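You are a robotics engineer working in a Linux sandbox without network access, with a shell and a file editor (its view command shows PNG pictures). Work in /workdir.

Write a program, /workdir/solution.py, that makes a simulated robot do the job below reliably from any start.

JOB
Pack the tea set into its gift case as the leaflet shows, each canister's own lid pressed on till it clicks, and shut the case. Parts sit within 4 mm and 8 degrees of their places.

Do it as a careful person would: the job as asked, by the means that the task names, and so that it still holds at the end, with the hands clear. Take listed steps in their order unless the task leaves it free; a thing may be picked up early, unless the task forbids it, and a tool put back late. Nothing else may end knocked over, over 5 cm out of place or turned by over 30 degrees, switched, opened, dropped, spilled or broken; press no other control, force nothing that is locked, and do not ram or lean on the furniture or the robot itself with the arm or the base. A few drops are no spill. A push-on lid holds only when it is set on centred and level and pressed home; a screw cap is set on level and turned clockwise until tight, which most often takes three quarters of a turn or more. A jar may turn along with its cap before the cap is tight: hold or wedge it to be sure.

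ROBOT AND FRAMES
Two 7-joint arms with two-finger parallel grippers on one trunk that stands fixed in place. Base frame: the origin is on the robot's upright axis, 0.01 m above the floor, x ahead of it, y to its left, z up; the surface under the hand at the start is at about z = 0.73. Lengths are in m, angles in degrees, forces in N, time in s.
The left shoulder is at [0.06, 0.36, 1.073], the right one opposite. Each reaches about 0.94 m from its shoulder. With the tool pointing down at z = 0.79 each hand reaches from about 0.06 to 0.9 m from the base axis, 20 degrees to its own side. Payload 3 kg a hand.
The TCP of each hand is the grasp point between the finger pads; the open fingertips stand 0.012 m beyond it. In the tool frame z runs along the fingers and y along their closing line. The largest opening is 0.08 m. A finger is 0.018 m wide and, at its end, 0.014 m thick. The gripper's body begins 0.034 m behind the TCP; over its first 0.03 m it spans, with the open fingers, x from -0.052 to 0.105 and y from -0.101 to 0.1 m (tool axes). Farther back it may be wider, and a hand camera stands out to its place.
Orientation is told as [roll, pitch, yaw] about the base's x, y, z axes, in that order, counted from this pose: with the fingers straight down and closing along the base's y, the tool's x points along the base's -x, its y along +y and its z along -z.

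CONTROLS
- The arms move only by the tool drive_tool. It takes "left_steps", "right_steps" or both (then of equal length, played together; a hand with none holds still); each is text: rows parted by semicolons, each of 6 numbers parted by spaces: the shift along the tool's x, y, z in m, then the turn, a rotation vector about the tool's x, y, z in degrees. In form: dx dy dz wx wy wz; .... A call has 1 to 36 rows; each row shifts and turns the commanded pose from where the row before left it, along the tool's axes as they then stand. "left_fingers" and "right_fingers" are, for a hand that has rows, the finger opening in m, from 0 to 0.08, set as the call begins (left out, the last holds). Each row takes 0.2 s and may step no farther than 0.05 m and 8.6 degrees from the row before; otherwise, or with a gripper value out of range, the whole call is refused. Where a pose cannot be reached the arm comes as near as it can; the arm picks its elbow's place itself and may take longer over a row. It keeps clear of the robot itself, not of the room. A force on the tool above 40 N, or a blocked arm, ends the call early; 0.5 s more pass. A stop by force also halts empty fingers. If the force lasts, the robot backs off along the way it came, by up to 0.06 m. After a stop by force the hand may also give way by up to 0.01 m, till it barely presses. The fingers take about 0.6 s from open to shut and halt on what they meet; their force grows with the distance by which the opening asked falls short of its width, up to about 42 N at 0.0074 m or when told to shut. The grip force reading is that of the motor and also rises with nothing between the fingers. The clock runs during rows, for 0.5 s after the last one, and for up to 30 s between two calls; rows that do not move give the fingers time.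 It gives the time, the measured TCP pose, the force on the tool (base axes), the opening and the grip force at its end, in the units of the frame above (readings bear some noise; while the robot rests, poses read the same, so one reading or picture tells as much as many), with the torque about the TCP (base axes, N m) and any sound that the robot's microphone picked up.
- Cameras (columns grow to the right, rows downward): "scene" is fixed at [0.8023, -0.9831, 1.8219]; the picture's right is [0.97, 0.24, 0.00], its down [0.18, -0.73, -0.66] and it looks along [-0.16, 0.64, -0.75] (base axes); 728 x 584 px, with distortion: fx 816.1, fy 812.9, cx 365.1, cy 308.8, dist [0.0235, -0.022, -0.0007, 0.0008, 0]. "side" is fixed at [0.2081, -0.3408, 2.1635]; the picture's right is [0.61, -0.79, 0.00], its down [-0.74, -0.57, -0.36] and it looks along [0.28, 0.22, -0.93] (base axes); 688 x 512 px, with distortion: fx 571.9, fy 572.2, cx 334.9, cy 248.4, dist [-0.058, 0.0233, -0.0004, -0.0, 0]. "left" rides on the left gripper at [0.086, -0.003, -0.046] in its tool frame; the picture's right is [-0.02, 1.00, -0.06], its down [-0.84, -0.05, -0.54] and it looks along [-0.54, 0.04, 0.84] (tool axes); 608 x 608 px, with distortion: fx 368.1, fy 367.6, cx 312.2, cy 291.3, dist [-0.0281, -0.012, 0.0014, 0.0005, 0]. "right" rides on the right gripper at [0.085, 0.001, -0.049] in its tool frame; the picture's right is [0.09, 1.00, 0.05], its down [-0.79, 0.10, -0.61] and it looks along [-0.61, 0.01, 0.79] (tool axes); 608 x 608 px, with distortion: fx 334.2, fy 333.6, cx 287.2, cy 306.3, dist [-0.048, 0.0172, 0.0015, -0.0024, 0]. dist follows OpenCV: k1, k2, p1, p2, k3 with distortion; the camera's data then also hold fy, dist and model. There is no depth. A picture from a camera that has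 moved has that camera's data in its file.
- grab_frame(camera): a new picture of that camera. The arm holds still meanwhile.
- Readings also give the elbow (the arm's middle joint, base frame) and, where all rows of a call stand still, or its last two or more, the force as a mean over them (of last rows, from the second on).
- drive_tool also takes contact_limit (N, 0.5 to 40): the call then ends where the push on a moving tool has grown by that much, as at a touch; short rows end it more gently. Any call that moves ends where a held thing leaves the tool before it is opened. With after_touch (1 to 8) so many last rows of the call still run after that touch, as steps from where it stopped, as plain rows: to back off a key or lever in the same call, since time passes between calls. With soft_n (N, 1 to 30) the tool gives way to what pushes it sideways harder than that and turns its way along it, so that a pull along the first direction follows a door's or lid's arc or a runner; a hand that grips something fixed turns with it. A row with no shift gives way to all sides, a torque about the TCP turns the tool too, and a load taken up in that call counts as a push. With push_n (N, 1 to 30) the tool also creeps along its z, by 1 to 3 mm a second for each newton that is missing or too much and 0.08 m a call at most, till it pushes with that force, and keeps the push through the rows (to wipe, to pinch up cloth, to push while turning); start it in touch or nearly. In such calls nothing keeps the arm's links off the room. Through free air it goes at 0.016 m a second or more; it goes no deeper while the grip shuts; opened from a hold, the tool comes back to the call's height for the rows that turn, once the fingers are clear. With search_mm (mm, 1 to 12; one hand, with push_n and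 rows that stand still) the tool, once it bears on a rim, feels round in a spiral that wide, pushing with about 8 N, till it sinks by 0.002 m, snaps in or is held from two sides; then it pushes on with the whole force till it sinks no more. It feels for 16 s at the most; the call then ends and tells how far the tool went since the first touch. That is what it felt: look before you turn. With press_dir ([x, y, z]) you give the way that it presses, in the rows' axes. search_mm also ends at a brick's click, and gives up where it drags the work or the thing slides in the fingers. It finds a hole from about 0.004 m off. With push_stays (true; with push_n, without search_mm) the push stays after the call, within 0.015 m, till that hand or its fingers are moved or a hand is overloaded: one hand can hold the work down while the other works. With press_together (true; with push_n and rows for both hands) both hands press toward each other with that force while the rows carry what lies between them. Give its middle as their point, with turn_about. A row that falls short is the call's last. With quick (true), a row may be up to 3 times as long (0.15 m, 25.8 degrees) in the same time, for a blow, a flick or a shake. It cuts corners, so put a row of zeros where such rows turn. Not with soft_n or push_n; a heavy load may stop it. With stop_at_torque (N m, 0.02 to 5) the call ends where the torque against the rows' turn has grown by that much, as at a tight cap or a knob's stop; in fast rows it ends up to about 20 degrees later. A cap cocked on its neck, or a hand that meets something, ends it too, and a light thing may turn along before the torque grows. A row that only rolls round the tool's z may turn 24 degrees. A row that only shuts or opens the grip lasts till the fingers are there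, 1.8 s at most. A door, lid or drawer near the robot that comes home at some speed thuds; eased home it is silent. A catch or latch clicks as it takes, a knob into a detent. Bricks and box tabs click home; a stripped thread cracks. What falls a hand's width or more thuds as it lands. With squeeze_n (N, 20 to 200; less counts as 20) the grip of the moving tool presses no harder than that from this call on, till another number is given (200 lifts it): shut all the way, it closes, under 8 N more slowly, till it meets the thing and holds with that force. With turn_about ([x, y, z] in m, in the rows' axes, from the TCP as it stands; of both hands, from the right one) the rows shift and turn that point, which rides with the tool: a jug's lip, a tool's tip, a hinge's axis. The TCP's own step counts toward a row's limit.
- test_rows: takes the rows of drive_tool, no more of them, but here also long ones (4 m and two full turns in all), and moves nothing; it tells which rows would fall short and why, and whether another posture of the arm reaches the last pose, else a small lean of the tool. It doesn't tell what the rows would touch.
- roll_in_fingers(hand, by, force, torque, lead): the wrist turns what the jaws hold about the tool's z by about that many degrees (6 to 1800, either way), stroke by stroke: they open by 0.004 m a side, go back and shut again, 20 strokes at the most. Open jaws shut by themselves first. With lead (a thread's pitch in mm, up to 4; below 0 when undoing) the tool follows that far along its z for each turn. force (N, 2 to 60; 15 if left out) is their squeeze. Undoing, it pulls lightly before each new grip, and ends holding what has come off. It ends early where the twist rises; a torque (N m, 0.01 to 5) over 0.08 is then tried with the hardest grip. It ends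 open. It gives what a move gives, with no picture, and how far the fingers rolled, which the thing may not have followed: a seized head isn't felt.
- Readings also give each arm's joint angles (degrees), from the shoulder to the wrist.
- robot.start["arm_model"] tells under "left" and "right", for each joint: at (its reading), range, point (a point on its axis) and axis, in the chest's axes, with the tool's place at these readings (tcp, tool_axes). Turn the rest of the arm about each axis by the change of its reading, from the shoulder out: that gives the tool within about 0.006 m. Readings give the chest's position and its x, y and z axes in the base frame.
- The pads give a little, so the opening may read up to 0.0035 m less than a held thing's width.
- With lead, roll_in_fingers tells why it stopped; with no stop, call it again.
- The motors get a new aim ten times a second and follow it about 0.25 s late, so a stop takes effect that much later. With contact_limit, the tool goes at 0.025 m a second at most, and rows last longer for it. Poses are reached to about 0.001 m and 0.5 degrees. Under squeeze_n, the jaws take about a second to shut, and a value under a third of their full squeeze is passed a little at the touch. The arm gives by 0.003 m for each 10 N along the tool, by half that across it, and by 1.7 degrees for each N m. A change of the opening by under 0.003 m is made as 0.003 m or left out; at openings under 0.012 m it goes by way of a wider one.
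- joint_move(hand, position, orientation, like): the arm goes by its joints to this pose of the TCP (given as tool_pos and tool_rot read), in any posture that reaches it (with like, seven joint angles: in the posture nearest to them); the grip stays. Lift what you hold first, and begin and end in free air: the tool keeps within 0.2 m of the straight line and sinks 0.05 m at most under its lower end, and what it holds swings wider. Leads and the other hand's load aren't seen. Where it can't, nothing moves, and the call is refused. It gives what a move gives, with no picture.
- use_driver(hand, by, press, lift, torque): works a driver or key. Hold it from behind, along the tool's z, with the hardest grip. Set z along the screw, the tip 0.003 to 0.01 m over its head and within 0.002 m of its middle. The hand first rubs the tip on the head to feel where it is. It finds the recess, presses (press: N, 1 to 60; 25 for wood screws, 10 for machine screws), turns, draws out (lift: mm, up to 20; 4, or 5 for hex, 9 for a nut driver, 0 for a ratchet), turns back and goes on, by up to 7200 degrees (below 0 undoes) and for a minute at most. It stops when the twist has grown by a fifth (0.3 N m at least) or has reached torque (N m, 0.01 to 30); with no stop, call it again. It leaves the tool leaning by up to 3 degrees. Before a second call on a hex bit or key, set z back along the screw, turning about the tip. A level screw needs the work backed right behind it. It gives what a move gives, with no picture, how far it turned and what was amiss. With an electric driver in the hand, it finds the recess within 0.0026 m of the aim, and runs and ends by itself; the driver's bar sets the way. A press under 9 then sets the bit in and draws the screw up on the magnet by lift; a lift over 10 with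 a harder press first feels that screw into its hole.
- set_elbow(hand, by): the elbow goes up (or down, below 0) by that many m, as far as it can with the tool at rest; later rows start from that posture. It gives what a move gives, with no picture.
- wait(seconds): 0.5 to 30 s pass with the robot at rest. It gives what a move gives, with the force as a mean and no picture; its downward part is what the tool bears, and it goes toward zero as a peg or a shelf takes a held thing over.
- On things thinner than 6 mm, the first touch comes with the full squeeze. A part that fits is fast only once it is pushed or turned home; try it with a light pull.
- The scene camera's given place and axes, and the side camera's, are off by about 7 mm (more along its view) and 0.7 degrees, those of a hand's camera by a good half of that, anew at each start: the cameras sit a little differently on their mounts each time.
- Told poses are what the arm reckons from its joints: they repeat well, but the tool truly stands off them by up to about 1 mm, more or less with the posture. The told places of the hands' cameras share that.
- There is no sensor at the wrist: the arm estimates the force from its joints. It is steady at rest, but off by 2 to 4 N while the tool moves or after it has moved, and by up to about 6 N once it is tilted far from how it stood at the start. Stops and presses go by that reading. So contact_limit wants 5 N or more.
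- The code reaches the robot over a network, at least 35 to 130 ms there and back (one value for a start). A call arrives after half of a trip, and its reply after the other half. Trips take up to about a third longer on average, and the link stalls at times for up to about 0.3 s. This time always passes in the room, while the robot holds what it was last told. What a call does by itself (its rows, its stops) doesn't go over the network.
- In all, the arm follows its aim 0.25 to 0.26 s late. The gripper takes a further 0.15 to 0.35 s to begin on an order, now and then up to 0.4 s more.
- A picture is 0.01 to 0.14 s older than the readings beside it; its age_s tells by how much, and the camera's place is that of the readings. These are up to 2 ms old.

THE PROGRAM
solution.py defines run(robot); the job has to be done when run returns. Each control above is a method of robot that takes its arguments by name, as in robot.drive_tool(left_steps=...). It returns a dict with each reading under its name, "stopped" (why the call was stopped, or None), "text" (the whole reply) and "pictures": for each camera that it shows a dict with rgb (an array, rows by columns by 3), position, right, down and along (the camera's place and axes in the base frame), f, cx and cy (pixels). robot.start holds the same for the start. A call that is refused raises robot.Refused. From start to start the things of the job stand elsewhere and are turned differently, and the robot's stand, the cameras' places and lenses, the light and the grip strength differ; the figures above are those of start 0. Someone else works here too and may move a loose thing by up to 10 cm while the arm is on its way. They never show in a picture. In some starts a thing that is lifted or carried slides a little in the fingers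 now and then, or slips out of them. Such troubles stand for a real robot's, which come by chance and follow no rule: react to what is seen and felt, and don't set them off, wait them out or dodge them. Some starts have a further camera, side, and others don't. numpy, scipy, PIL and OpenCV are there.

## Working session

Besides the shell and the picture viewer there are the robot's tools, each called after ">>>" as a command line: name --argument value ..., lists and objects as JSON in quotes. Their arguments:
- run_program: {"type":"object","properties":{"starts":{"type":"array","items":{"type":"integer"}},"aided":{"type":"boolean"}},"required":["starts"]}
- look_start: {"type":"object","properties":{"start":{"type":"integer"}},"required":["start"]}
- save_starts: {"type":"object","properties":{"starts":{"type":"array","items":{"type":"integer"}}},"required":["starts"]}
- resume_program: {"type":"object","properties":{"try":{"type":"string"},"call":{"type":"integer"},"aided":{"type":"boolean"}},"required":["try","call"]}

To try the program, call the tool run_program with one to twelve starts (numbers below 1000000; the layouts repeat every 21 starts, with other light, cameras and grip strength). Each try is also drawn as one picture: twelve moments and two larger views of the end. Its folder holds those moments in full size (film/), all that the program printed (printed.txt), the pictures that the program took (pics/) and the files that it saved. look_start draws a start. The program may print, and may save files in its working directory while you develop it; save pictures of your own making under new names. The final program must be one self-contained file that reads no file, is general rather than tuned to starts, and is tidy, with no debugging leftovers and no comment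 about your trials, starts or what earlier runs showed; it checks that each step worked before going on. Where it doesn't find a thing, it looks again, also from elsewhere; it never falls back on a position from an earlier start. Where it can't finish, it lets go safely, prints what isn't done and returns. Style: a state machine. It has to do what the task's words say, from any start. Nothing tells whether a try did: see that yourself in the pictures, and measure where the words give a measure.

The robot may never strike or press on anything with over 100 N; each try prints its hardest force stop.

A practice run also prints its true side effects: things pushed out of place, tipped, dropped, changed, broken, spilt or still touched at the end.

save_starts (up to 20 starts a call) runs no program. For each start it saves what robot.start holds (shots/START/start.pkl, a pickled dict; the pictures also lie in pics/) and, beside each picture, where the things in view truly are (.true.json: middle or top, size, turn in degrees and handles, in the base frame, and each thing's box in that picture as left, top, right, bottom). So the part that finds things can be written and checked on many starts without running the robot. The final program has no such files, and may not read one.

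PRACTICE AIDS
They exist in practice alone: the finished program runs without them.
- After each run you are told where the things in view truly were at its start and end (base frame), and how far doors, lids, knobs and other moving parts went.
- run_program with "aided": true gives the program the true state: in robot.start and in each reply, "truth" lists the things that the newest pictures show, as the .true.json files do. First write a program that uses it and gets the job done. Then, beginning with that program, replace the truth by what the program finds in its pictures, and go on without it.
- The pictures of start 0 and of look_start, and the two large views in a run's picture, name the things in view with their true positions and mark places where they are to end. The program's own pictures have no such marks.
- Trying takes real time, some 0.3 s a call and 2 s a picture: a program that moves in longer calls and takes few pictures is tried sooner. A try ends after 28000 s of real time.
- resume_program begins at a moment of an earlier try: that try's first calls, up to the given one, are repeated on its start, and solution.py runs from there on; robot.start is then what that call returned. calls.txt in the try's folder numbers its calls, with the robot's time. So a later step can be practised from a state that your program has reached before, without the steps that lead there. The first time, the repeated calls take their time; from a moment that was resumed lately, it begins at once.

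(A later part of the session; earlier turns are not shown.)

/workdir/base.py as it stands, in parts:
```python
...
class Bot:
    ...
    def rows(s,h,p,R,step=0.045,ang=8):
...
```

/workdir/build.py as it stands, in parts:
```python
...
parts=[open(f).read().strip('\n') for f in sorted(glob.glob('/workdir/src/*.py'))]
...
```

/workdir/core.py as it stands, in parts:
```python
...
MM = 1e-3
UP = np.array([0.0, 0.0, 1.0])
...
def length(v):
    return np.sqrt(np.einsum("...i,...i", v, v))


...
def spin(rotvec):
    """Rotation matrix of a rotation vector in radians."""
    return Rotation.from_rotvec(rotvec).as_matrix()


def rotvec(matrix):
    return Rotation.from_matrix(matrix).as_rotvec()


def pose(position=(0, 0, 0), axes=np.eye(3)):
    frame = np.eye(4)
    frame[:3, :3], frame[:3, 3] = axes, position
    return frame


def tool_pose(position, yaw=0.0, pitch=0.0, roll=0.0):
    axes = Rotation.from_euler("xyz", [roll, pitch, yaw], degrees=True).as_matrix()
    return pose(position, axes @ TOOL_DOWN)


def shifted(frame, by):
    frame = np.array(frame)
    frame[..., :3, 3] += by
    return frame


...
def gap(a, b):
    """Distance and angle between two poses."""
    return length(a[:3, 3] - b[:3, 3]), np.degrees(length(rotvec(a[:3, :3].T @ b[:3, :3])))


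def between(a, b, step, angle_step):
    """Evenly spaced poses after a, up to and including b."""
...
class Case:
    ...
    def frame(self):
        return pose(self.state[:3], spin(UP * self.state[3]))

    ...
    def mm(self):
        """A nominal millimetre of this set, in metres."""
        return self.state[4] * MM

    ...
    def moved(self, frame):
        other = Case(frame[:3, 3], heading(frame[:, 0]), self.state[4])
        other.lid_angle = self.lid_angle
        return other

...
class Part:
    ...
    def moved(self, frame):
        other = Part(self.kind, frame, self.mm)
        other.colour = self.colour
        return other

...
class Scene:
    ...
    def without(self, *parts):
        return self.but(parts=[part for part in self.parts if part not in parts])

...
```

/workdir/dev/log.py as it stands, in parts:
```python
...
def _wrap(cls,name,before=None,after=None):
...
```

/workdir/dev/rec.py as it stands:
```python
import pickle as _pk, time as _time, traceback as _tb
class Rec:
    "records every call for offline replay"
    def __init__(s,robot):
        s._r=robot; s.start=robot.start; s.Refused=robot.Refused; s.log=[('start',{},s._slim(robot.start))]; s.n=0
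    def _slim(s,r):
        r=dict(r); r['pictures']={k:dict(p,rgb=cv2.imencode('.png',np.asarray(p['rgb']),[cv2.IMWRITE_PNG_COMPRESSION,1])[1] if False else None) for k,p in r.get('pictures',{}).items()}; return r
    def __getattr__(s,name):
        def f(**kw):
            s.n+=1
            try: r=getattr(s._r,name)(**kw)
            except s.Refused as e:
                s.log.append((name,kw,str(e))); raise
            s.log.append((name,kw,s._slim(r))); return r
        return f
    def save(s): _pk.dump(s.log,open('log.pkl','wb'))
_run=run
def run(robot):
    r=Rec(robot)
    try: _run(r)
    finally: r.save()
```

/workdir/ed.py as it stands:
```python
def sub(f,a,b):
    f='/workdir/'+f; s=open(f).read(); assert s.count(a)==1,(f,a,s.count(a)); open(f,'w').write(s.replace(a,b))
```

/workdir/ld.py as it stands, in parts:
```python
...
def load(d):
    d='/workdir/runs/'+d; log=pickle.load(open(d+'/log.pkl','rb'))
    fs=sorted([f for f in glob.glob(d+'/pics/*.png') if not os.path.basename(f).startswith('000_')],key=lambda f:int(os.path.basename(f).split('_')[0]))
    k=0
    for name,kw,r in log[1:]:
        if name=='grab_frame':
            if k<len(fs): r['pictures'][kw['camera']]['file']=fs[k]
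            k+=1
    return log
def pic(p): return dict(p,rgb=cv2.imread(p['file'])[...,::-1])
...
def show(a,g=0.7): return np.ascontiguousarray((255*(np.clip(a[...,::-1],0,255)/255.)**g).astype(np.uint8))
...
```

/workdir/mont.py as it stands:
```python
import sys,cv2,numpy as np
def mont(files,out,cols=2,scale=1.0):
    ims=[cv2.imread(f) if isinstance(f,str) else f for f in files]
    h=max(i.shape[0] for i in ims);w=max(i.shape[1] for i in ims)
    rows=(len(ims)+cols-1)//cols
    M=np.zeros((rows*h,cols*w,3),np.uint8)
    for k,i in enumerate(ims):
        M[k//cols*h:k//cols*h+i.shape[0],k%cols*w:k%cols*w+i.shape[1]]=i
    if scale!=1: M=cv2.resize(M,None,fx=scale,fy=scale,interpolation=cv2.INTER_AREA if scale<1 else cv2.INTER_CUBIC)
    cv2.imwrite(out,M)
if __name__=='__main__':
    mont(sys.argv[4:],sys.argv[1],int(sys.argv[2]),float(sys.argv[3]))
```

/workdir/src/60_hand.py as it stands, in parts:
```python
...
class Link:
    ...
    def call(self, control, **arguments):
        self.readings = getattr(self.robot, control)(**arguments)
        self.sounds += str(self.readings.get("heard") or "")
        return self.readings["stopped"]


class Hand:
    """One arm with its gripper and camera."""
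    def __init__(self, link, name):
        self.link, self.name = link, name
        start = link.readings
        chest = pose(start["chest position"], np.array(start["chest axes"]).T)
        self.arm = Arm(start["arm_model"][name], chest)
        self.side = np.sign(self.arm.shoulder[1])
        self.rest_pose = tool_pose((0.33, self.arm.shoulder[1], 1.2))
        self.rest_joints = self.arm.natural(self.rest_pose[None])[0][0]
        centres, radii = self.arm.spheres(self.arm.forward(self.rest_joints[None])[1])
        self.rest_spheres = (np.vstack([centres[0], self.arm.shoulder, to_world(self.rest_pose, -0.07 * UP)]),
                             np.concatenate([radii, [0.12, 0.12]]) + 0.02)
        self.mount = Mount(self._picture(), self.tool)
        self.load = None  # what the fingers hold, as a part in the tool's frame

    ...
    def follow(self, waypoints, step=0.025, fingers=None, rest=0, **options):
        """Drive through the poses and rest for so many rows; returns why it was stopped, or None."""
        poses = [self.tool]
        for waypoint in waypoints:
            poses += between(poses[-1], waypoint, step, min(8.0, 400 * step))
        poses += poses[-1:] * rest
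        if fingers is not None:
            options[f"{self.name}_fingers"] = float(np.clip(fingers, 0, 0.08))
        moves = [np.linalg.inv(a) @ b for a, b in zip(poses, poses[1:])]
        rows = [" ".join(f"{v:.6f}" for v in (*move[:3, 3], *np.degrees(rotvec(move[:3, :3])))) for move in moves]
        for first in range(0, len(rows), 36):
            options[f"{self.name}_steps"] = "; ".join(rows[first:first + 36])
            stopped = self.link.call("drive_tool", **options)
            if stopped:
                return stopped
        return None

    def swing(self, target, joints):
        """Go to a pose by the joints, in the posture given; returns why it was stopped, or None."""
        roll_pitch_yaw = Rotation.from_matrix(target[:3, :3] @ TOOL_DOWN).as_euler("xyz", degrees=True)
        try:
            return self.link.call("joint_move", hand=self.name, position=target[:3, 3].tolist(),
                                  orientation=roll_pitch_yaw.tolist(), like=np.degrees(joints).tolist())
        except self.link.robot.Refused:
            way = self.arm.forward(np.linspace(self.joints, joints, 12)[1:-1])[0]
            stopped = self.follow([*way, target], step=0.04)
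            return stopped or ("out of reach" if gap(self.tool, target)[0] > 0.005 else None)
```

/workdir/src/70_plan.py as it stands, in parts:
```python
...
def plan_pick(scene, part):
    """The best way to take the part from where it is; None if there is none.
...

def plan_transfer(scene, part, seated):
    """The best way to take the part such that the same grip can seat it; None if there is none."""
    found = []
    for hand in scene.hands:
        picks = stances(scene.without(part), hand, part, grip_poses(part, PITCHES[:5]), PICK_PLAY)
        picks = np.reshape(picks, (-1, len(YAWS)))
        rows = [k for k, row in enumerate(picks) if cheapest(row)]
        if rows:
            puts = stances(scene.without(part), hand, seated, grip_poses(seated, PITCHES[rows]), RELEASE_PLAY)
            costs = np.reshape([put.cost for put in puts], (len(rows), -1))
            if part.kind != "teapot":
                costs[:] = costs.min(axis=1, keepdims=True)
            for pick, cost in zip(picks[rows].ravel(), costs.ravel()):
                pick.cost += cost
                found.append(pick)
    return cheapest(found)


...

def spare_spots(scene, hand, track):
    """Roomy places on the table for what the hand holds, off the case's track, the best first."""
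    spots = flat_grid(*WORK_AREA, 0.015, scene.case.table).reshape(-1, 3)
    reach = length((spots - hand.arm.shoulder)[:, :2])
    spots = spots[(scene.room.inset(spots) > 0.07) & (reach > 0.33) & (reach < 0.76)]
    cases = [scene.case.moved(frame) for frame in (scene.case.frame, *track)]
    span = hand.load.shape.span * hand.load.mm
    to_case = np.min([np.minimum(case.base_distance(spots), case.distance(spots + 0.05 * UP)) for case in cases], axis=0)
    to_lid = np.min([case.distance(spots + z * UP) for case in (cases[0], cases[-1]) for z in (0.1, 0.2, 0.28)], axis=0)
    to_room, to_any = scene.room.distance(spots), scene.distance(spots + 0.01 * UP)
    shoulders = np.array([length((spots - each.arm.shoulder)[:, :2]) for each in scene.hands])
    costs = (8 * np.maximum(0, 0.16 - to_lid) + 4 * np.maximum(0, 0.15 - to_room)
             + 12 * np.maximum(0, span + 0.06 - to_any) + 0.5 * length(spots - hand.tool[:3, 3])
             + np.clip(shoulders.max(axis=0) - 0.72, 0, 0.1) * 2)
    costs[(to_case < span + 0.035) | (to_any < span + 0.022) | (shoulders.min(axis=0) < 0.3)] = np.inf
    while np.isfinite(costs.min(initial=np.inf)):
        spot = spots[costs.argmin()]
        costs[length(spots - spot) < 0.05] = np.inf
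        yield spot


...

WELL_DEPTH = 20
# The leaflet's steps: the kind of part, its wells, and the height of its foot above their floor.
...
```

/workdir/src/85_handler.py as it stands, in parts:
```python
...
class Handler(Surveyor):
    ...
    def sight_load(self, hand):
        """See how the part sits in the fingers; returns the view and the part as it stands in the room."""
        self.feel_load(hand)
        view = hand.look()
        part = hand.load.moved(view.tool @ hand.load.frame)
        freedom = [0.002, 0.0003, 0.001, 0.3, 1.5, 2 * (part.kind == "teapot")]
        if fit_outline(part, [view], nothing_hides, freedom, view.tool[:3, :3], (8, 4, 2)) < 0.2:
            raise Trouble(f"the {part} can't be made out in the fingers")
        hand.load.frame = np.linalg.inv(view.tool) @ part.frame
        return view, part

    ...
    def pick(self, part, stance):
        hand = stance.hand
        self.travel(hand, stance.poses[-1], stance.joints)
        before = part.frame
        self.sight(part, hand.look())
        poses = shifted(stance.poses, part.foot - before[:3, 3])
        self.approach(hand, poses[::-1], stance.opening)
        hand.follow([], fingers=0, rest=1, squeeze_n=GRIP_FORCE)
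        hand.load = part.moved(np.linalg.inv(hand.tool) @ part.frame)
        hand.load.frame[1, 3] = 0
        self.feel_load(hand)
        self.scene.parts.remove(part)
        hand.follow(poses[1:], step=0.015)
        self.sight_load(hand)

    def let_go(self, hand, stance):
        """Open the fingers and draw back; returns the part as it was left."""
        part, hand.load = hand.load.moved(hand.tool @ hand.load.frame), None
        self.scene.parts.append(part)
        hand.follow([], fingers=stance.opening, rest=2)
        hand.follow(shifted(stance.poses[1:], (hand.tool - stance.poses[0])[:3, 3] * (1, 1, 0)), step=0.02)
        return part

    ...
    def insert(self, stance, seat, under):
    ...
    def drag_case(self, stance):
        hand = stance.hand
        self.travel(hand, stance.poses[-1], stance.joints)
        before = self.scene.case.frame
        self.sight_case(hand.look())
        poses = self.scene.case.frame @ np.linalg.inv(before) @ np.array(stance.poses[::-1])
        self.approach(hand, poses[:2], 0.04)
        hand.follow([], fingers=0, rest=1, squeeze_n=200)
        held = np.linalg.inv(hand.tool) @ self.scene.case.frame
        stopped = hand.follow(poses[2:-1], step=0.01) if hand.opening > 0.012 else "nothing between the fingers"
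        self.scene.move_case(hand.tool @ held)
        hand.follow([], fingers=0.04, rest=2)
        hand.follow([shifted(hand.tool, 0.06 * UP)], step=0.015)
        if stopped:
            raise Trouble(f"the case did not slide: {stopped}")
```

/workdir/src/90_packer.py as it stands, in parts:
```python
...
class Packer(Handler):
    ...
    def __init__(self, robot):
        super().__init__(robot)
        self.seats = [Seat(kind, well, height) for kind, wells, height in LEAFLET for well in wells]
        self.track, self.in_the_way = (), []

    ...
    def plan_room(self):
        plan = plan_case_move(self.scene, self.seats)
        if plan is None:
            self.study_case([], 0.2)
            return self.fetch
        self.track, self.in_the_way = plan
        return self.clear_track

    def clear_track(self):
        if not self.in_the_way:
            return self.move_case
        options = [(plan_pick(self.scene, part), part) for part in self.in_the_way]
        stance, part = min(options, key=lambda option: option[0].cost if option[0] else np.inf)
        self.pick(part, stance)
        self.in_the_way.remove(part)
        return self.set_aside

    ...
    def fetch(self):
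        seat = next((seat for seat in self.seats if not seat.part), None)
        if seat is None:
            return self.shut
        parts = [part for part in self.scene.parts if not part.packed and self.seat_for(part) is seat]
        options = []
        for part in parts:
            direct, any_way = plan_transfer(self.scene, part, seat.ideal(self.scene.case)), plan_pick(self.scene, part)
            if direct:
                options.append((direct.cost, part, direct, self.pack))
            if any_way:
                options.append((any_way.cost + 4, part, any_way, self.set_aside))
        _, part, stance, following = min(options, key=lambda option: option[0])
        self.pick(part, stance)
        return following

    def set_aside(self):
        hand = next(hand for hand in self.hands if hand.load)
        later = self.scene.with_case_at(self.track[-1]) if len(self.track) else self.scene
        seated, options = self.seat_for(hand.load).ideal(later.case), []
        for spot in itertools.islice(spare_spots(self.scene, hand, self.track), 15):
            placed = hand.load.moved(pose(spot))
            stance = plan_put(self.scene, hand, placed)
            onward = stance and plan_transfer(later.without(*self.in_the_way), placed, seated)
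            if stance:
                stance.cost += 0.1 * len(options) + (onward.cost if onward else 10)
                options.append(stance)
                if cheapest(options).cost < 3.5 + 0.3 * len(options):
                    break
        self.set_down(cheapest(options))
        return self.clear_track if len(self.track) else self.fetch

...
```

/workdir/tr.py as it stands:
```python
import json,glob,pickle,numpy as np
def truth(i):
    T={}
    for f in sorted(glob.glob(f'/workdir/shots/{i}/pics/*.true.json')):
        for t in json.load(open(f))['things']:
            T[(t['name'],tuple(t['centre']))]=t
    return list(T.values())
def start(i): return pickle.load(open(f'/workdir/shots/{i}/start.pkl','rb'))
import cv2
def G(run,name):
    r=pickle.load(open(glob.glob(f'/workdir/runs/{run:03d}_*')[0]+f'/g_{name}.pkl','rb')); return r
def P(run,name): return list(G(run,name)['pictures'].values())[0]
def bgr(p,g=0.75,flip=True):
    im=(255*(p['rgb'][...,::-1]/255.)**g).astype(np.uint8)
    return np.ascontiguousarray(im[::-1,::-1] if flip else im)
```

View /workdir/runs/014_start1/film.png

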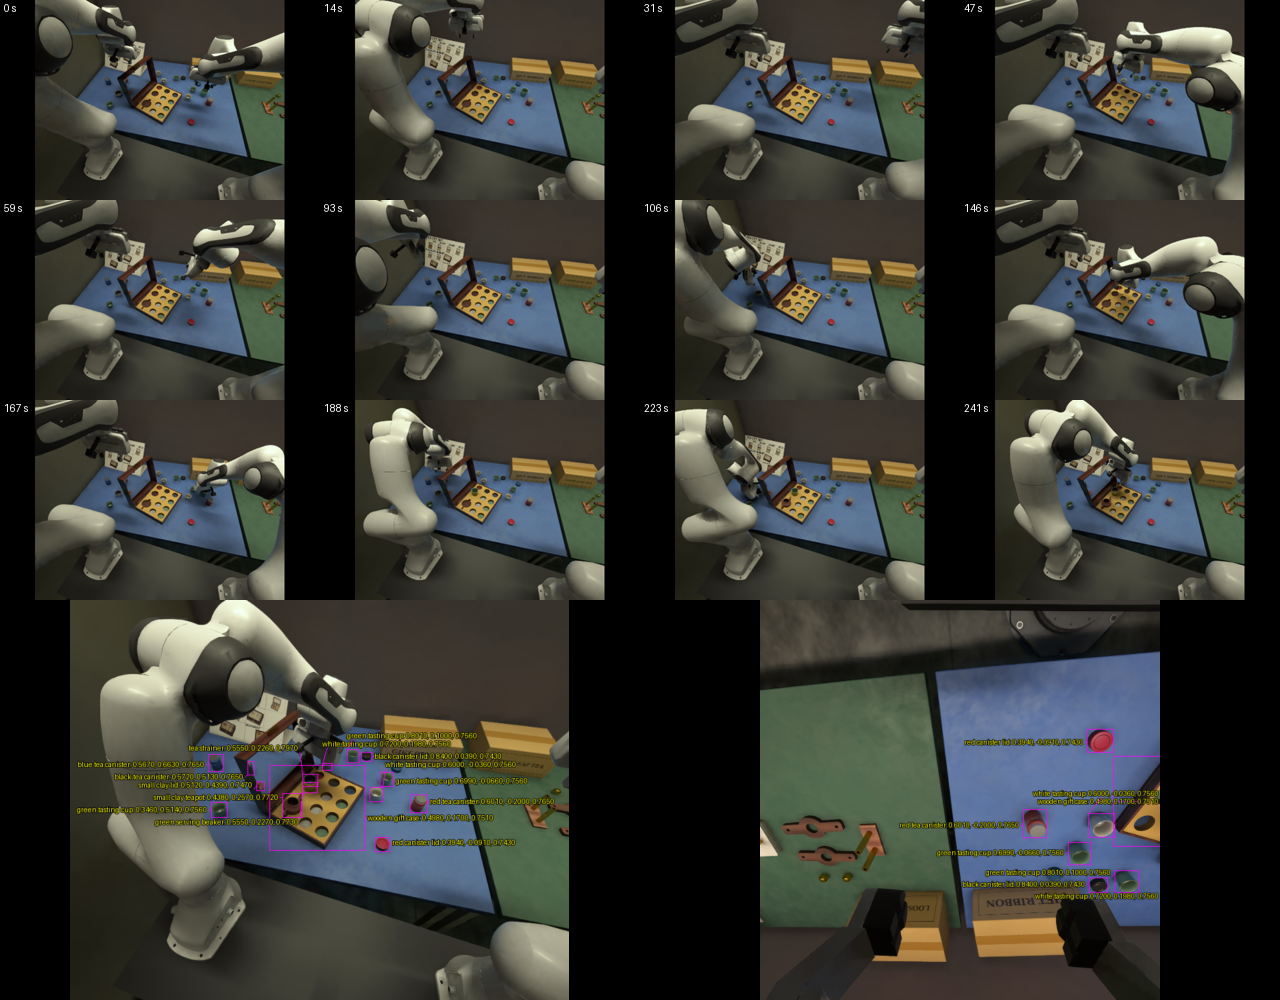

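```bash
cd /workdir && cat > t1.py <<'E'
from ld import *
log=load('014_start1')
for n in list(range(79,93))+list(range(104,110)):
    name,kw,r=log[n]
    T=[t for t in r.get('truth',[]) if ('beaker' if n<93 else 'teapot') in t['name']]
    h='right' if n<93 else 'left'
    print(n,name,r.get(h+'_tool_pos'),r.get(h+'_tool_rot'),r.get(h+'_ft_force'),[{k:v for k,v in t.items() if k not in('name','box')} for t in T][:1])
print(log[89][2]['text'])
E
python3 t1.py
```

```text
79 joint_move [0.6856, -0.1541, 0.8623] [0.0, -0.2, 30.1] [1.2, -0.3, 0.0] [{'centre': [0.685, -0.154, 0.763], 'size': [0.056, 0.056, 0.057], 'yaw': 90.0, 'tilt': 0, 'foot_top_z': [0.734, 0.791]}]
80 grab_frame None None None [{'centre': [0.685, -0.154, 0.763], 'size': [0.056, 0.056, 0.057], 'yaw': 90.0, 'tilt': 0, 'foot_top_z': [0.734, 0.791]}]
81 drive_tool [0.6846, -0.1545, 0.7812] [0.1, 0.3, 30.1] [-0.7, 0.0, 1.9] [{'centre': [0.685, -0.154, 0.763], 'size': [0.056, 0.056, 0.057], 'yaw': 90.0, 'tilt': 0, 'foot_top_z': [0.734, 0.791]}]
82 drive_tool [0.6846, -0.1545, 0.7813] [0.1, 0.3, 30.1] [-0.5, 0.1, 1.7] [{'centre': [0.685, -0.154, 0.763], 'size': [0.056, 0.056, 0.057], 'yaw': 90.0, 'tilt': 0, 'foot_top_z': [0.735, 0.791]}]
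83 drive_tool [0.6851, -0.1538, 0.861] [0.0, -0.1, 29.7] [0.3, -0.2, -1.9] [{'centre': [0.686, -0.153, 0.843], 'size': [0.056, 0.056, 0.057], 'yaw': 90.0, 'tilt': 0, 'foot_top_z': [0.814, 0.871]}]
84 grab_frame None None None [{'centre': [0.686, -0.153, 0.843], 'size': [0.056, 0.056, 0.057], 'yaw': 90.0, 'tilt': 0, 'foot_top_z': [0.814, 0.871]}]
85 joint_move [0.5544, 0.2262, 0.8735] [0.1, 0.5, 54.1] [0.7, -0.1, -0.6] [{'centre': [0.555, 0.227, 0.855], 'size': [0.056, 0.056, 0.057], 'yaw': 114.0, 'tilt': 0, 'foot_top_z': [0.826, 0.883]}]
86 grab_frame None None None [{'centre': [0.555, 0.227, 0.855], 'size': [0.056, 0.056, 0.057], 'yaw': 114.0, 'tilt': 0, 'foot_top_z': [0.827, 0.884]}]
87 drive_tool [0.5565, 0.2264, 0.8213] [0.0, -0.4, 54.6] [0.1, -1.4, -0.3] [{'centre': [0.557, 0.227, 0.803], 'size': [0.056, 0.056, 0.057], 'yaw': 115.0, 'tilt': 1, 'foot_top_z': [0.774, 0.832]}]
88 grab_frame None None None [{'centre': [0.557, 0.227, 0.803], 'size': [0.056, 0.056, 0.057], 'yaw': 115.0, 'tilt': 1, 'foot_top_z': [0.774, 0.832]}]
89 drive_tool [0.5559, 0.2273, 0.8079] [0.0, -0.3, 54.1] [0.3, -1.2, 0.7] [{'centre': [0.557, 0.228, 0.789], 'size': [0.056, 0.056, 0.057], 'yaw': 114.0, 'tilt': 1, 'foot_top_z': [0.761, 0.818]}]
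90 drive_tool [0.5559, 0.2273, 0.8079] [0.0, -0.4, 54.1] [0.5, -0.7, 1.1] [{'centre': [0.555, 0.227, 0.773], 'size': [0.056, 0.056, 0.057], 'yaw': 113.0, 'tilt': 0, 'foot_top_z': [0.745, 0.802]}]
91 drive_tool [0.5558, 0.2275, 0.8735] [-0.1, 0.3, 54.6] [0.6, 0.4, 1.5] [{'centre': [0.555, 0.227, 0.773], 'size': [0.056, 0.056, 0.057], 'yaw': 113.0, 'tilt': 0, 'foot_top_z': [0.745, 0.802]}]
92 grab_frame None None None [{'centre': [0.555, 0.227, 0.773], 'size': [0.056, 0.056, 0.057], 'yaw': 113.0, 'tilt': 0, 'foot_top_z': [0.745, 0.802]}]
104 drive_tool [0.437, 0.2587, 0.8089] [-0.8, 11.0, 113.4] [0.5, -0.6, -0.6] [{'centre': [0.437, 0.259, 0.799], 'size': [0.12, 0.069, 0.049], 'yaw': -17.0, 'tilt': 1, 'foot_top_z': [0.773, 0.824]}]
105 grab_frame None None None [{'centre': [0.437, 0.259, 0.799], 'size': [0.12, 0.069, 0.049], 'yaw': -17.0, 'tilt': 1, 'foot_top_z': [0.773, 0.824]}]
106 drive_tool [0.4377, 0.257, 0.7825] [-0.3, 11.0, 113.0] [-0.4, -2.5, 1.6] [{'centre': [0.437, 0.257, 0.772], 'size': [0.12, 0.069, 0.049], 'yaw': -17.0, 'tilt': 7, 'foot_top_z': [0.74, 0.805]}]
107 drive_tool [0.4366, 0.2579, 0.7823] [-0.4, 10.5, 113.1] [0.6, -1.2, 0.7] [{'centre': [0.438, 0.257, 0.772], 'size': [0.12, 0.069, 0.049], 'yaw': -16.0, 'tilt': 6, 'foot_top_z': [0.74, 0.804]}]
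108 drive_tool [0.4355, 0.2614, 0.8622] [-0.3, 11.5, 113.6] [0.1, -1.2, -2.5] [{'centre': [0.438, 0.257, 0.772], 'size': [0.12, 0.069, 0.049], 'yaw': -16.0, 'tilt': 6, 'foot_top_z': [0.74, 0.804]}]
109 grab_frame None None None [{'centre': [0.438, 0.257, 0.772], 'size': [0.12, 0.069, 0.049], 'yaw': -16.0, 'tilt': 6, 'foot_top_z': [0.74, 0.804]}]
time: 177.0
left_tool_pos: [0.3297, 0.3601, 1.2]
left_tool_rot: [-0.1, -0.1, -0.2]
left_ft_force: [0.5, -1.0, 0.1]
left_torque: [0.25, -0.06, -0.12]
left_opening: 0.08
left_grasp_force: 0.1
left_joint angles: [0.1, -53.2, -0.1, 143.8, 0.0, 89.2, -0.2]
left_elbow: [-0.144, 0.3601, 1.3281]
right_tool_pos: [0.5559, 0.2273, 0.8079]
right_tool_rot: [0.0, -0.3, 54.1]
right_ft_force: [0.3, -1.2, 0.7]
right_torque: [0.1, 0.05, 0.07]
right_opening: 0.0562
right_grasp_force: 27.1
right_joint angles: [49.2, 59.9, 0.9, 64.0, -1.0, 55.7, -3.9]
right_elbow: [0.2649, -0.1208, 1.16]
right joints allow a turn about the tool's z of: [140.0, -220.0]
chest position: [-0.0, 0.0, 1.073]
chest axes: [[1.0, 0.0, 0.0], [0.0, 1.0, 0.0], [0.0, 0.0, 1.0]]
head pan, tilt: [16.7, 50.4]
stopped in row 8 (right hand): the force on the tool changed by as much as was asked; the commanded pose now lies on the row's line, as far along as the tool got
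```

```bash
cd /workdir && rm -f view/* && cat > pic.py <<'E'
import sys
from ld import *
log=load(sys.argv[1]); ims=[]
for n in map(int,sys.argv[2:]):
    name,kw,r=log[n]; im=show(pic(r['pictures'][kw['camera']])['rgb']); cv2.putText(im,str(n),(3,16),0,.6,(255,255,255),1); ims.append(im)
w=min(len(ims),2 if len(ims)<5 else 3)
while len(ims)%w: ims.append(ims[0]*0)
im=np.vstack([np.hstack(ims[i:i+w]) for i in range(0,len(ims),w)])
if w==3: im=cv2.resize(im,None,fx=.75,fy=.75,interpolation=cv2.INTER_AREA)
for f in glob.glob('view/*'): os.remove(f)
cv2.imwrite('view/p.png',im)
E
python3 pic.py 014_start1 88 105 109 127
cat > t1.py <<'E'
from ld import *
np.set_printoptions(precision=1)
log=load('014_start1'); last=log[0][2]; C={}
def T(r,h): a=r[h+'_tool_rot']; return tool_pose(r[h+'_tool_pos'],*a[::-1])
def err(a,b): return np.concatenate([(a-b)[:3,3]*1e3,np.degrees(rotvec(a[:3,:3]@b[:3,:3].T))])
for n,(name,kw,r) in enumerate(log):
    if not isinstance(r,dict) or 'left_tool_pos' not in r: continue
    if name=='joint_move':
        h=kw['hand']; C[h]=tool_pose(kw['position'],*kw['orientation'][::-1])
        if n>78: print(n,'jm',err(T(r,h),C[h]))
    if name=='drive_tool' and n>78:
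        h='left' if 'left_steps' in kw else 'right'; M=np.eye(4)
        for row in kw[h+'_steps'].split(';'):
            v=np.array(row.split(),float); M=M@pose(v[:3],spin(np.radians(v[3:])))
        C[h]=C[h]@M
        print(n,'cum',err(T(r,h),C[h]),'meas',err(T(r,h),T(last,h)@M),'move',(T(r,h)-T(last,h))[:3,3]*1e3,bool(r['stopped']))
    last=r
E
python3 t1.py
```

```text
79 jm [ 0.5  0.1  0.1  0.1 -0.2  0.1]
81 cum [ 0.2 -0.3 -0.   0.   0.1  0.2] meas [-0.6 -0.5 -0.2 -0.1  0.3  0.1] move [ -1.   -0.4 -81.1] False
82 cum [ 0.2 -0.3  0.1  0.   0.1  0.2] meas [0.  0.  0.1 0.  0.  0. ] move [0.  0.  0.1] False
83 cum [ 0.3 -0.2 -0.3  0.1  0.  -0.1] meas [-0.1  0.2 -0.4  0.  -0.1 -0.3] move [ 0.5  0.7 79.7] False
85 jm [-0.8  0.8 -0.3  0.   0.1 -0.3]
87 cum [-0.2 -0.2  0.5  0.1  0.1  0.2] meas [ 0.7 -1.1  0.9  0.1 -0.   0.5] move [  2.1   0.2 -52.2] False
89 cum [-0.2 -0.2 23.2 -0.   0.1 -0.2] meas [ 0.   0.  22.7 -0.1  0.  -0.5] move [ -0.6   0.9 -13.4] True
90 cum [-0.2 -0.2 23.2  0.1  0.  -0.2] meas [ 0.   0.   0.   0.1 -0.1  0. ] move [0. 0. 0.] False
91 cum [-0.4 -0.1 22.8  0.1 -0.1  0. ] meas [-0.2  0.1 -0.3  0.1 -0.2  0.2] move [-0.1  0.2 65.6] False
93 jm [ 0.2 -0.6 -0.2  0.2 -0.1 -0.1]
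94 jm [-0.1  0.2  0.   0.3 -0.2 -0.1]
95 jm [-0.2  0.2 -0.5  0.1  0.3 -0.2]
97 cum [-0.2  0.1 -0.6  0.3  0.1  0. ] meas [ 0.4 -0.3 -0.2  0.2 -0.2  0.2] move [-11.5  -6.7 -78.8] False
98 cum [-0.2 -0.1 -0.5 -0.1 -0.2  0.1] meas [ 0.  -0.2  0.1 -0.4 -0.2  0.1] move [ 0.  -0.2  0.1] False
99 cum [-0.1 -0.   0.8 -0.   0.1 -0.1] meas [ 0.4 -0.2  1.3  0.1  0.3 -0.2] move [11.9  6.7 79.9] False
101 jm [-0.2  0.4 -0.1 -0.  -0.1 -0.2]
102 jm [-0.3 -0.3  0.1 -0.2  0.1 -0.3]
104 cum [-0.2  0.1  0.4 -0.1 -0.1  0.2] meas [ 0.3  0.6  0.3  0.1 -0.3  0.4] move [  1.8  -2.3 -52.4] False
106 cum [ 1.1 -1.2  9.7 -0.3 -0.1  0.1] meas [ 1.2 -1.2  9.3 -0.2  0.  -0. ] move [  0.7  -1.7 -26.4] True
107 cum [ 0.  -0.3  9.5  0.2 -0.   0.3] meas [-1.1  0.9 -0.2  0.5  0.1  0.1] move [-1.1  0.9 -0.2] False
108 cum [ 0.2  0.3 10.5 -0.1  0.1  0.1] meas [ 0.2  0.9  1.  -0.3  0.1 -0.2] move [-1.1  3.5 79.9] False
110 jm [-0.1 -0.6  0.3 -0.  -0.1  0.1]
111 jm [-0.1 -0.2 -0.4 -0.  -0.2 -0.1]
112 jm [-0.   0.1  0.8  0.1 -0.2 -0.2]
114 cum [ 0.5 -0.3 -0.  -0.1  0.2  0.1] meas [ 0.4 -0.5 -0.8 -0.1  0.3  0.3] move [  9.6 -25.8 -76.8] False
115 cum [ 0.6 -0.4 -0.1 -0.1  0.2  0.1] meas [ 0.1 -0.1 -0.1  0.   0.   0. ] move [ 0.1 -0.1 -0.1] False
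116 cum [-0.  -0.  -0.2 -0.   0.1  0.1] meas [-0.8  0.3 -0.1  0.  -0.1 -0.1] move [-10.4  25.7  75.2] False
118 jm [ 0.3  0.  -0.7 -0.1  0.2  0.1]
119 jm [-0.7 -0.1 -0.6 -0.2 -0.2  0.2]
120 jm [-0.4 -0.6 -0.1  0.1  0.1 -0.2]
122 cum [-0.2 -0.1  0.2 -0.2 -0.2 -0.2] meas [ 0.3  0.4  0.3 -0.2 -0.3  0. ] move [ -4.9   4.1 -51.2] False
124 cum [ 0.1 -0.2  5.9  0.   0.1 -0.1] meas [ 0.1 -0.1  5.7  0.2  0.3  0.1] move [ -0.6  -0.5 -29.7] True
125 cum [ 0.2 -0.2  5.9  0.   0.1 -0.1] meas [0.1 0.  0.  0.  0.  0. ] move [0.1 0.  0. ] False
126 cum [-0.3 -0.6  6.   0.1  0.1 -0.2] meas [-0.6 -0.2  0.2  0.  -0.  -0.1] move [ 4.8 -2.9 81.2] False
```

View /workdir/view/p.png

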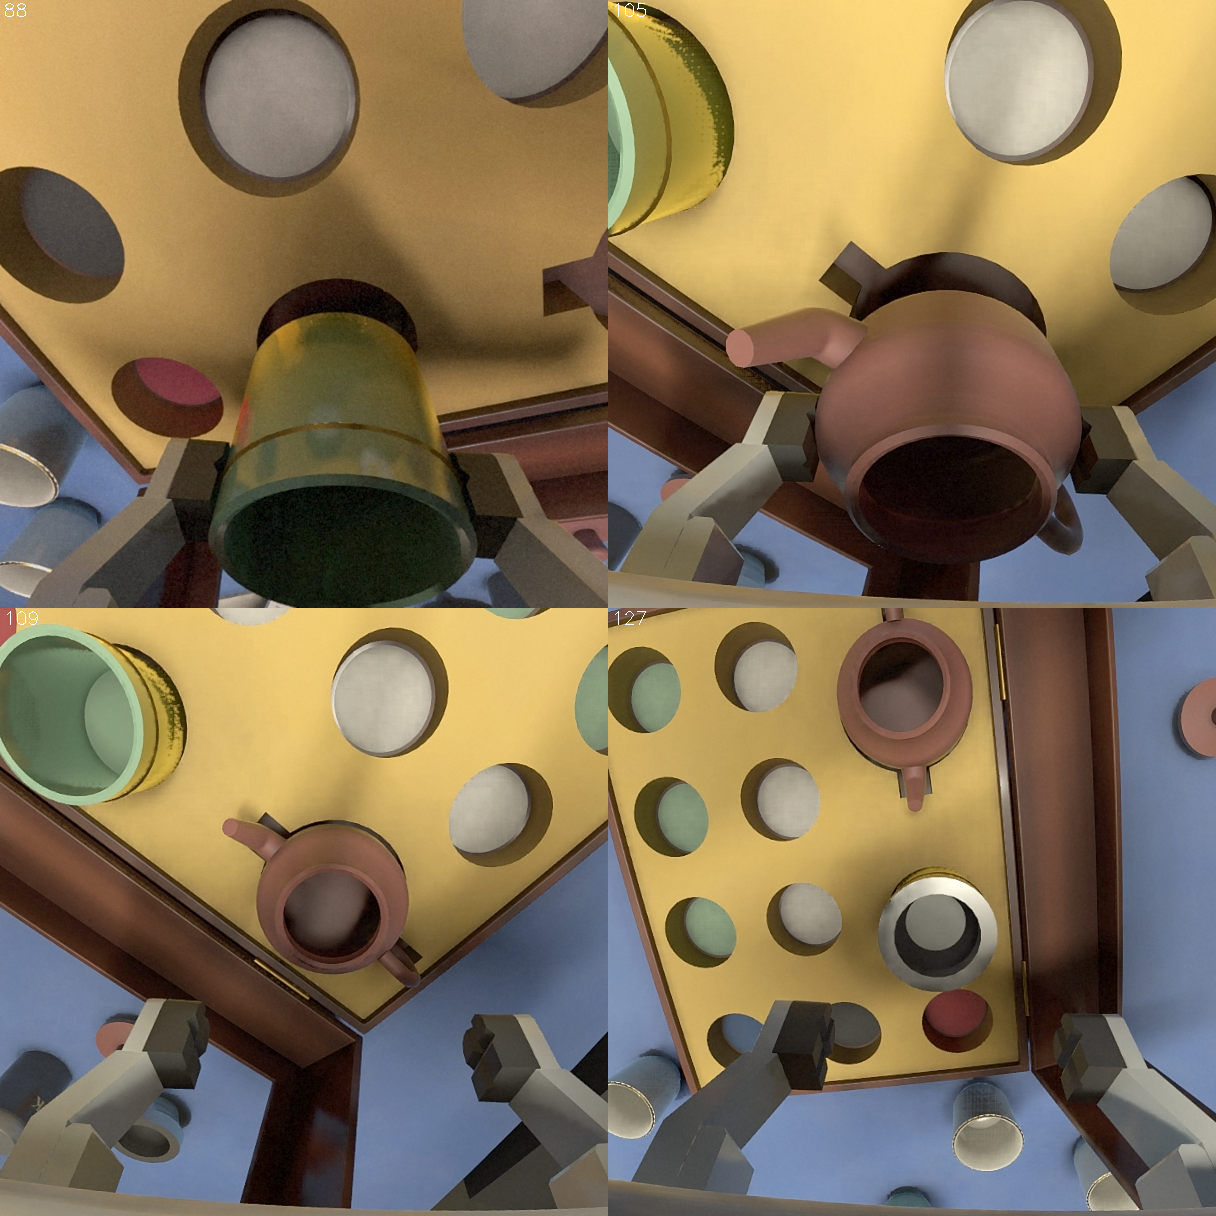

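```bash
cd /workdir
python3 - <<'E'
from ed import sub
sub('src/60_hand.py','''        self.load = None  #''','''        self.aim = self.tool  # the commanded pose
        self.load = None  #''')
sub('src/60_hand.py','''        poses = [self.tool]
        for waypoint''','''        poses = [self.aim]
        for waypoint''')
sub('src/60_hand.py','''        for first in range(0, len(rows), 36):
            options[f"{self.name}_steps"] = "; ".join(rows[first:first + 36])
            stopped = self.link.call("drive_tool", **options)
            if stopped:
                return stopped
        return None
''','''        for first in range(0, len(rows), 36):
            options[f"{self.name}_steps"] = "; ".join(rows[first:first + 36])
            stopped = self.link.call("drive_tool", **options)
            if stopped:
                break
        tool, self.aim = self.tool, poses[-1]
        if stopped:
            way = [each for a, b in zip(poses, poses[1:]) for each in between(a, b, step / 10, 1.0)]
            self.aim = min(way, key=lambda each: np.dot(gap(each, tool), (1, MM)))
        if "push_n" in options or np.dot(gap(self.aim, tool), (1, MM)) > 0.006:
            self.aim = tool
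        return stopped
''')
sub('src/60_hand.py','''            return self.link.call("joint_move", hand=self.name, position=target[:3, 3].tolist(),
                                  orientation=roll_pitch_yaw.tolist(), like=np.degrees(joints).tolist())
''','''            stopped = self.link.call("joint_move", hand=self.name, position=target[:3, 3].tolist(),
                                     orientation=roll_pitch_yaw.tolist(), like=np.degrees(joints).tolist())
            self.aim = self.tool if stopped else target
''')
sub('src/60_hand.py','''            return stopped or ("out of reach"''','''        return stopped or ("out of reach"''')
sub('src/70_plan.py','WELL_DEPTH = 20','WELL_DEPTH = 18')
sub('src/70_plan.py','def spare_spots(scene, hand, track):','def spare_spots(scene, hand, track, shunned):')
sub('src/70_plan.py','''    while np.isfinite(costs.min(initial=np.inf)):''','''    for part in shunned:
        costs += 10 * np.maximum(0, 0.2 - length(spots - part.foot))
    while np.isfinite(costs.min(initial=np.inf)):''')
sub('src/70_plan.py','''def plan_transfer(''','''def blockers(scene, part):
    """The loose parts that have to go before a hand can get at this one; None if that wouldn't help."""
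    near = [other for other in scene.parts if not other.packed and 0 < length(other.foot - part.foot) < 0.25]
    if not plan_pick(scene.without(*near), part):
        return None
    for other in sorted(near, key=lambda other: -length(other.foot - part.foot)):
        fewer = [each for each in near if each is not other]
        if plan_pick(scene.without(*fewer), part):
            near = fewer
    return near


def plan_transfer(''')
sub('src/90_packer.py','''        _, part, stance, following = min(''','''        if not options:
            self.in_the_way = blockers(self.scene, parts[0])
            return self.clear_track
        _, part, stance, following = min(''')
sub('src/90_packer.py','''            return self.move_case
''','''            return self.move_case if len(self.track) else self.fetch
''')
sub('src/90_packer.py','''        return self.clear_track if len(self.track) else self.fetch''','''        return self.clear_track''')
sub('src/90_packer.py','spare_spots(self.scene, hand, self.track)','spare_spots(self.scene, hand, self.track, self.wanted)')
sub('src/90_packer.py','self.track, self.in_the_way = (), []','self.track, self.in_the_way, self.wanted = (), [], []')
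sub('src/90_packer.py','''        parts = [part for part in self.scene.parts if not part.packed and self.seat_for''','''        parts = self.wanted = [part for part in self.scene.parts if not part.packed and self.seat_for''')
sub('src/85_handler.py','''        hand.load.frame = np.linalg.inv(view.tool) @ part.frame
        return view, part''','''        return view, hand.load.moved(view.tool @ hand.load.frame)''')
sub('src/85_handler.py','''        self.scene.parts.remove(part)
''','''        self.scene.parts.remove(part)
        self.sight_load(hand)
''')
sub('src/85_handler.py','(hand.tool - stance.poses[0])','(hand.aim - stance.poses[0])')
sub('src/85_handler.py','shifted(hand.tool, 0.06 * UP)','shifted(hand.aim, 0.06 * UP)')
E
cat >> dev/log.py <<'E'
SNAP={}
def _snap(r,c,fr,h):
    w=_W[0]; s=w.scene; P=lambda p:p and (p.kind,p.colour,p.frame.copy(),p.packed)
    if s: SNAP[w.link.robot.n]=dict(fr=fr,hand=h.name,told=h.mount.told,corr=h.mount.correction.copy(),tc=h.mount.table_colour,case=s.case.state.copy(),lid=s.case.lid_angle,parts=[P(p) for p in s.parts],load=P(h.load),opening=h.opening)
_wrap(Hand,'look',after=_snap)
E
python3 - <<'E'
import sys; sys.path.insert(0,'/workdir')
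from ed import sub
sub('dev/rec.py',"    def save(s): _pk.dump(s.log,open('log.pkl','wb'))","    def save(s): _pk.dump(s.log,open('log.pkl','wb')); _pk.dump(globals().get('SNAP'),open('snap.pkl','wb'))")
E
python3 build.py log rec
```

```text
(no output)
```

>>> run_program --starts '[1,2]' --aided true

```text
start 1: the program crashed; ended at 249 s after 136 calls; force stops 0; side effects: none; picture: runs/015_start1/film.png
truly, at the start (base frame, m): wooden gift case middle [0.499, 0.17, 0.751], turned -16.0 degrees; small clay teapot middle [0.638, 0.552, 0.759], turned -102.0 degrees; small clay lid middle [0.512, 0.439, 0.747], turned -139.0 degrees; green serving beaker middle [0.685, -0.154, 0.763], turned 90.0 degrees; tea strainer middle [0.474, 0.513, 0.749], turned 47.0 degrees; white tasting cup middle [0.72, 0.198, 0.756], turned -59.0 degrees; white tasting cup middle [0.808, 0.272, 0.756], turned 44.0 degrees; white tasting cup middle [0.6, -0.036, 0.756], turned -88.0 degrees; green tasting cup middle [0.801, 0.1, 0.756], turned -151.0 degrees; green tasting cup middle [0.699, -0.066, 0.756], turned 157.0 degrees; green tasting cup middle [0.346, 0.514, 0.756], turned 149.0 degrees; red tea canister middle [0.601, -0.2, 0.765], turned 46.0 degrees; black tea canister middle [0.572, 0.513, 0.765], turned 2.0 degrees; blue tea canister middle [0.567, 0.663, 0.765], turned 165.0 degrees; red canister lid middle [0.394, -0.091, 0.743], turned -23.0 degrees; black canister lid middle [0.84, 0.039, 0.743], turned -125.0 degrees
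truly, at the end (base frame, m): wooden gift case middle [0.499, 0.17, 0.751], turned -16.0 degrees; small clay teapot middle [0.437, 0.257, 0.77], turned -15.0 degrees; small clay lid middle [0.512, 0.439, 0.747], turned -139.0 degrees; green serving beaker middle [0.556, 0.226, 0.773], turned 115.0 degrees; tea strainer middle [0.556, 0.227, 0.797], turned -89.0 degrees; white tasting cup middle [0.72, 0.198, 0.756], turned -59.0 degrees; white tasting cup middle [0.808, 0.272, 0.756], turned 44.0 degrees; white tasting cup middle [0.6, -0.036, 0.756], turned -88.0 degrees; green tasting cup middle [0.801, 0.1, 0.756], turned -151.0 degrees; green tasting cup middle [0.699, -0.066, 0.756], turned 157.0 degrees; green tasting cup middle [0.346, 0.514, 0.756], turned 149.0 degrees; red tea canister middle [0.601, -0.2, 0.765], turned 46.0 degrees; black tea canister middle [0.616, 0.507, 0.765], turned -1.0 degrees; blue tea canister middle [0.567, 0.663, 0.765], turned 165.0 degrees; red canister lid middle [0.394, -0.091, 0.743], turned -23.0 degrees; black canister lid middle [0.84, 0.039, 0.743], turned -125.0 degrees
Traceback (most recent call last):
  File "solution.py", line 2027, in run
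    try: _run(r)
         ~~~~^^^
  File "solution.py", line 1962, in run
    Packer(robot).run()
    ~~~~~~~~~~~~~~~~~^^
  File "solution.py", line 1854, in run
    state = state()
  File "solution.py", line 1975, in g
    r=f(*a,**k)
  File "solution.py", line 1893, in clear_track
    self.pick(part, stance)
    ~~~~~~~~~^^^^^^^^^^^^^^
  File "solution.py", line 1975, in g
    r=f(*a,**k)
  File "solution.py", line 1761, in pick
    self.sight(part, hand.look())
    ~~~~~~~~~~^^^^^^^^^^^^^^^^^^^
  File "solution.py", line 1729, in sight
    raise Trouble(f"the {part} is not where it was")
<run_path>.Trouble: the black canister is not where it was

start 2: the program crashed; ended at 321 s after 170 calls; force stops 0; side effects: none; picture: runs/015_start2/film.png
truly, at the start (base frame, m): wooden gift case middle [0.719, 0.081, 0.749], turned 4.0 degrees; small clay teapot middle [0.434, 0.29, 0.758], turned 107.0 degrees; small clay lid middle [0.592, 0.556, 0.745], turned 71.0 degrees; green serving beaker middle [0.441, 0.125, 0.761], turned -4.0 degrees; tea strainer middle [0.57, 0.469, 0.747], turned -157.0 degrees; white tasting cup middle [0.567, -0.105, 0.754], turned 11.0 degrees; white tasting cup middle [0.72, 0.333, 0.754], turned -129.0 degrees; white tasting cup middle [0.756, 0.481, 0.754], turned -133.0 degrees; green tasting cup middle [0.617, -0.209, 0.754], turned 75.0 degrees; green tasting cup middle [0.728, 0.4, 0.754], turned 18.0 degrees; green tasting cup middle [0.829, 0.303, 0.754], turned -67.0 degrees; red tea canister middle [0.505, -0.306, 0.763], turned 123.0 degrees; black tea canister middle [0.855, -0.094, 0.763], turned 14.0 degrees; blue tea canister middle [0.657, 0.387, 0.763], turned 62.0 degrees; red canister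 lid middle [0.49, -0.039, 0.741], turned -121.0 degrees; black canister lid middle [0.395, -0.017, 0.741], turned 53.0 degrees
truly, at the end (base frame, m): wooden gift case middle [0.439, -0.037, 0.749], turned 4.0 degrees; small clay teapot middle [0.409, 0.584, 0.758], turned 150.0 degrees; small clay lid middle [0.592, 0.556, 0.745], turned 71.0 degrees; green serving beaker middle [0.475, 0.036, 0.772], turned -40.0 degrees; tea strainer middle [0.57, 0.469, 0.747], turned -157.0 degrees; white tasting cup middle [0.57, -0.405, 0.754], turned -49.0 degrees; white tasting cup middle [0.72, 0.333, 0.754], turned -129.0 degrees; white tasting cup middle [0.756, 0.481, 0.754], turned -133.0 degrees; green tasting cup middle [0.617, -0.209, 0.754], turned 75.0 degrees; green tasting cup middle [0.728, 0.4, 0.754], turned 18.0 degrees; green tasting cup middle [0.829, 0.303, 0.754], turned -67.0 degrees; red tea canister middle [0.505, -0.306, 0.763], turned 123.0 degrees; black tea canister middle [0.855, -0.094, 0.763], turned 14.0 degrees; blue tea canister middle [0.657, 0.387, 0.763], turned 62.0 degrees; red canister lid middle [0.645, -0.315, 0.741], turned -161.0 degrees; black canister lid middle [0.389, -0.315, 0.741], turned 23.0 degrees
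Traceback (most recent call last):
  File "solution.py", line 2027, in run
    try: _run(r)
         ~~~~^^^
  File "solution.py", line 1962, in run
    Packer(robot).run()
    ~~~~~~~~~~~~~~~~~^^
  File "solution.py", line 1854, in run
    state = state()
  File "solution.py", line 1975, in g
    r=f(*a,**k)
  File "solution.py", line 1919, in fetch
    self.pick(part, stance)
    ~~~~~~~~~^^^^^^^^^^^^^^
  File "solution.py", line 1975, in g
    r=f(*a,**k)
  File "solution.py", line 1763, in pick
    self.approach(hand, poses[::-1], stance.opening)
    ~~~~~~~~~~~~~^^^^^^^^^^^^^^^^^^^^^^^^^^^^^^^^^^^
  File "solution.py", line 1755, in approach
    raise Trouble(f"the {hand.name} hand did not get to its grip: {stopped or 'out of reach'}")
<run_path>.Trouble: the left hand did not get to its grip: stopped in row 14 (left hand): the force on the tool changed by as much as was asked; the commanded pose now lies on the row's line, as far along as the tool got
```

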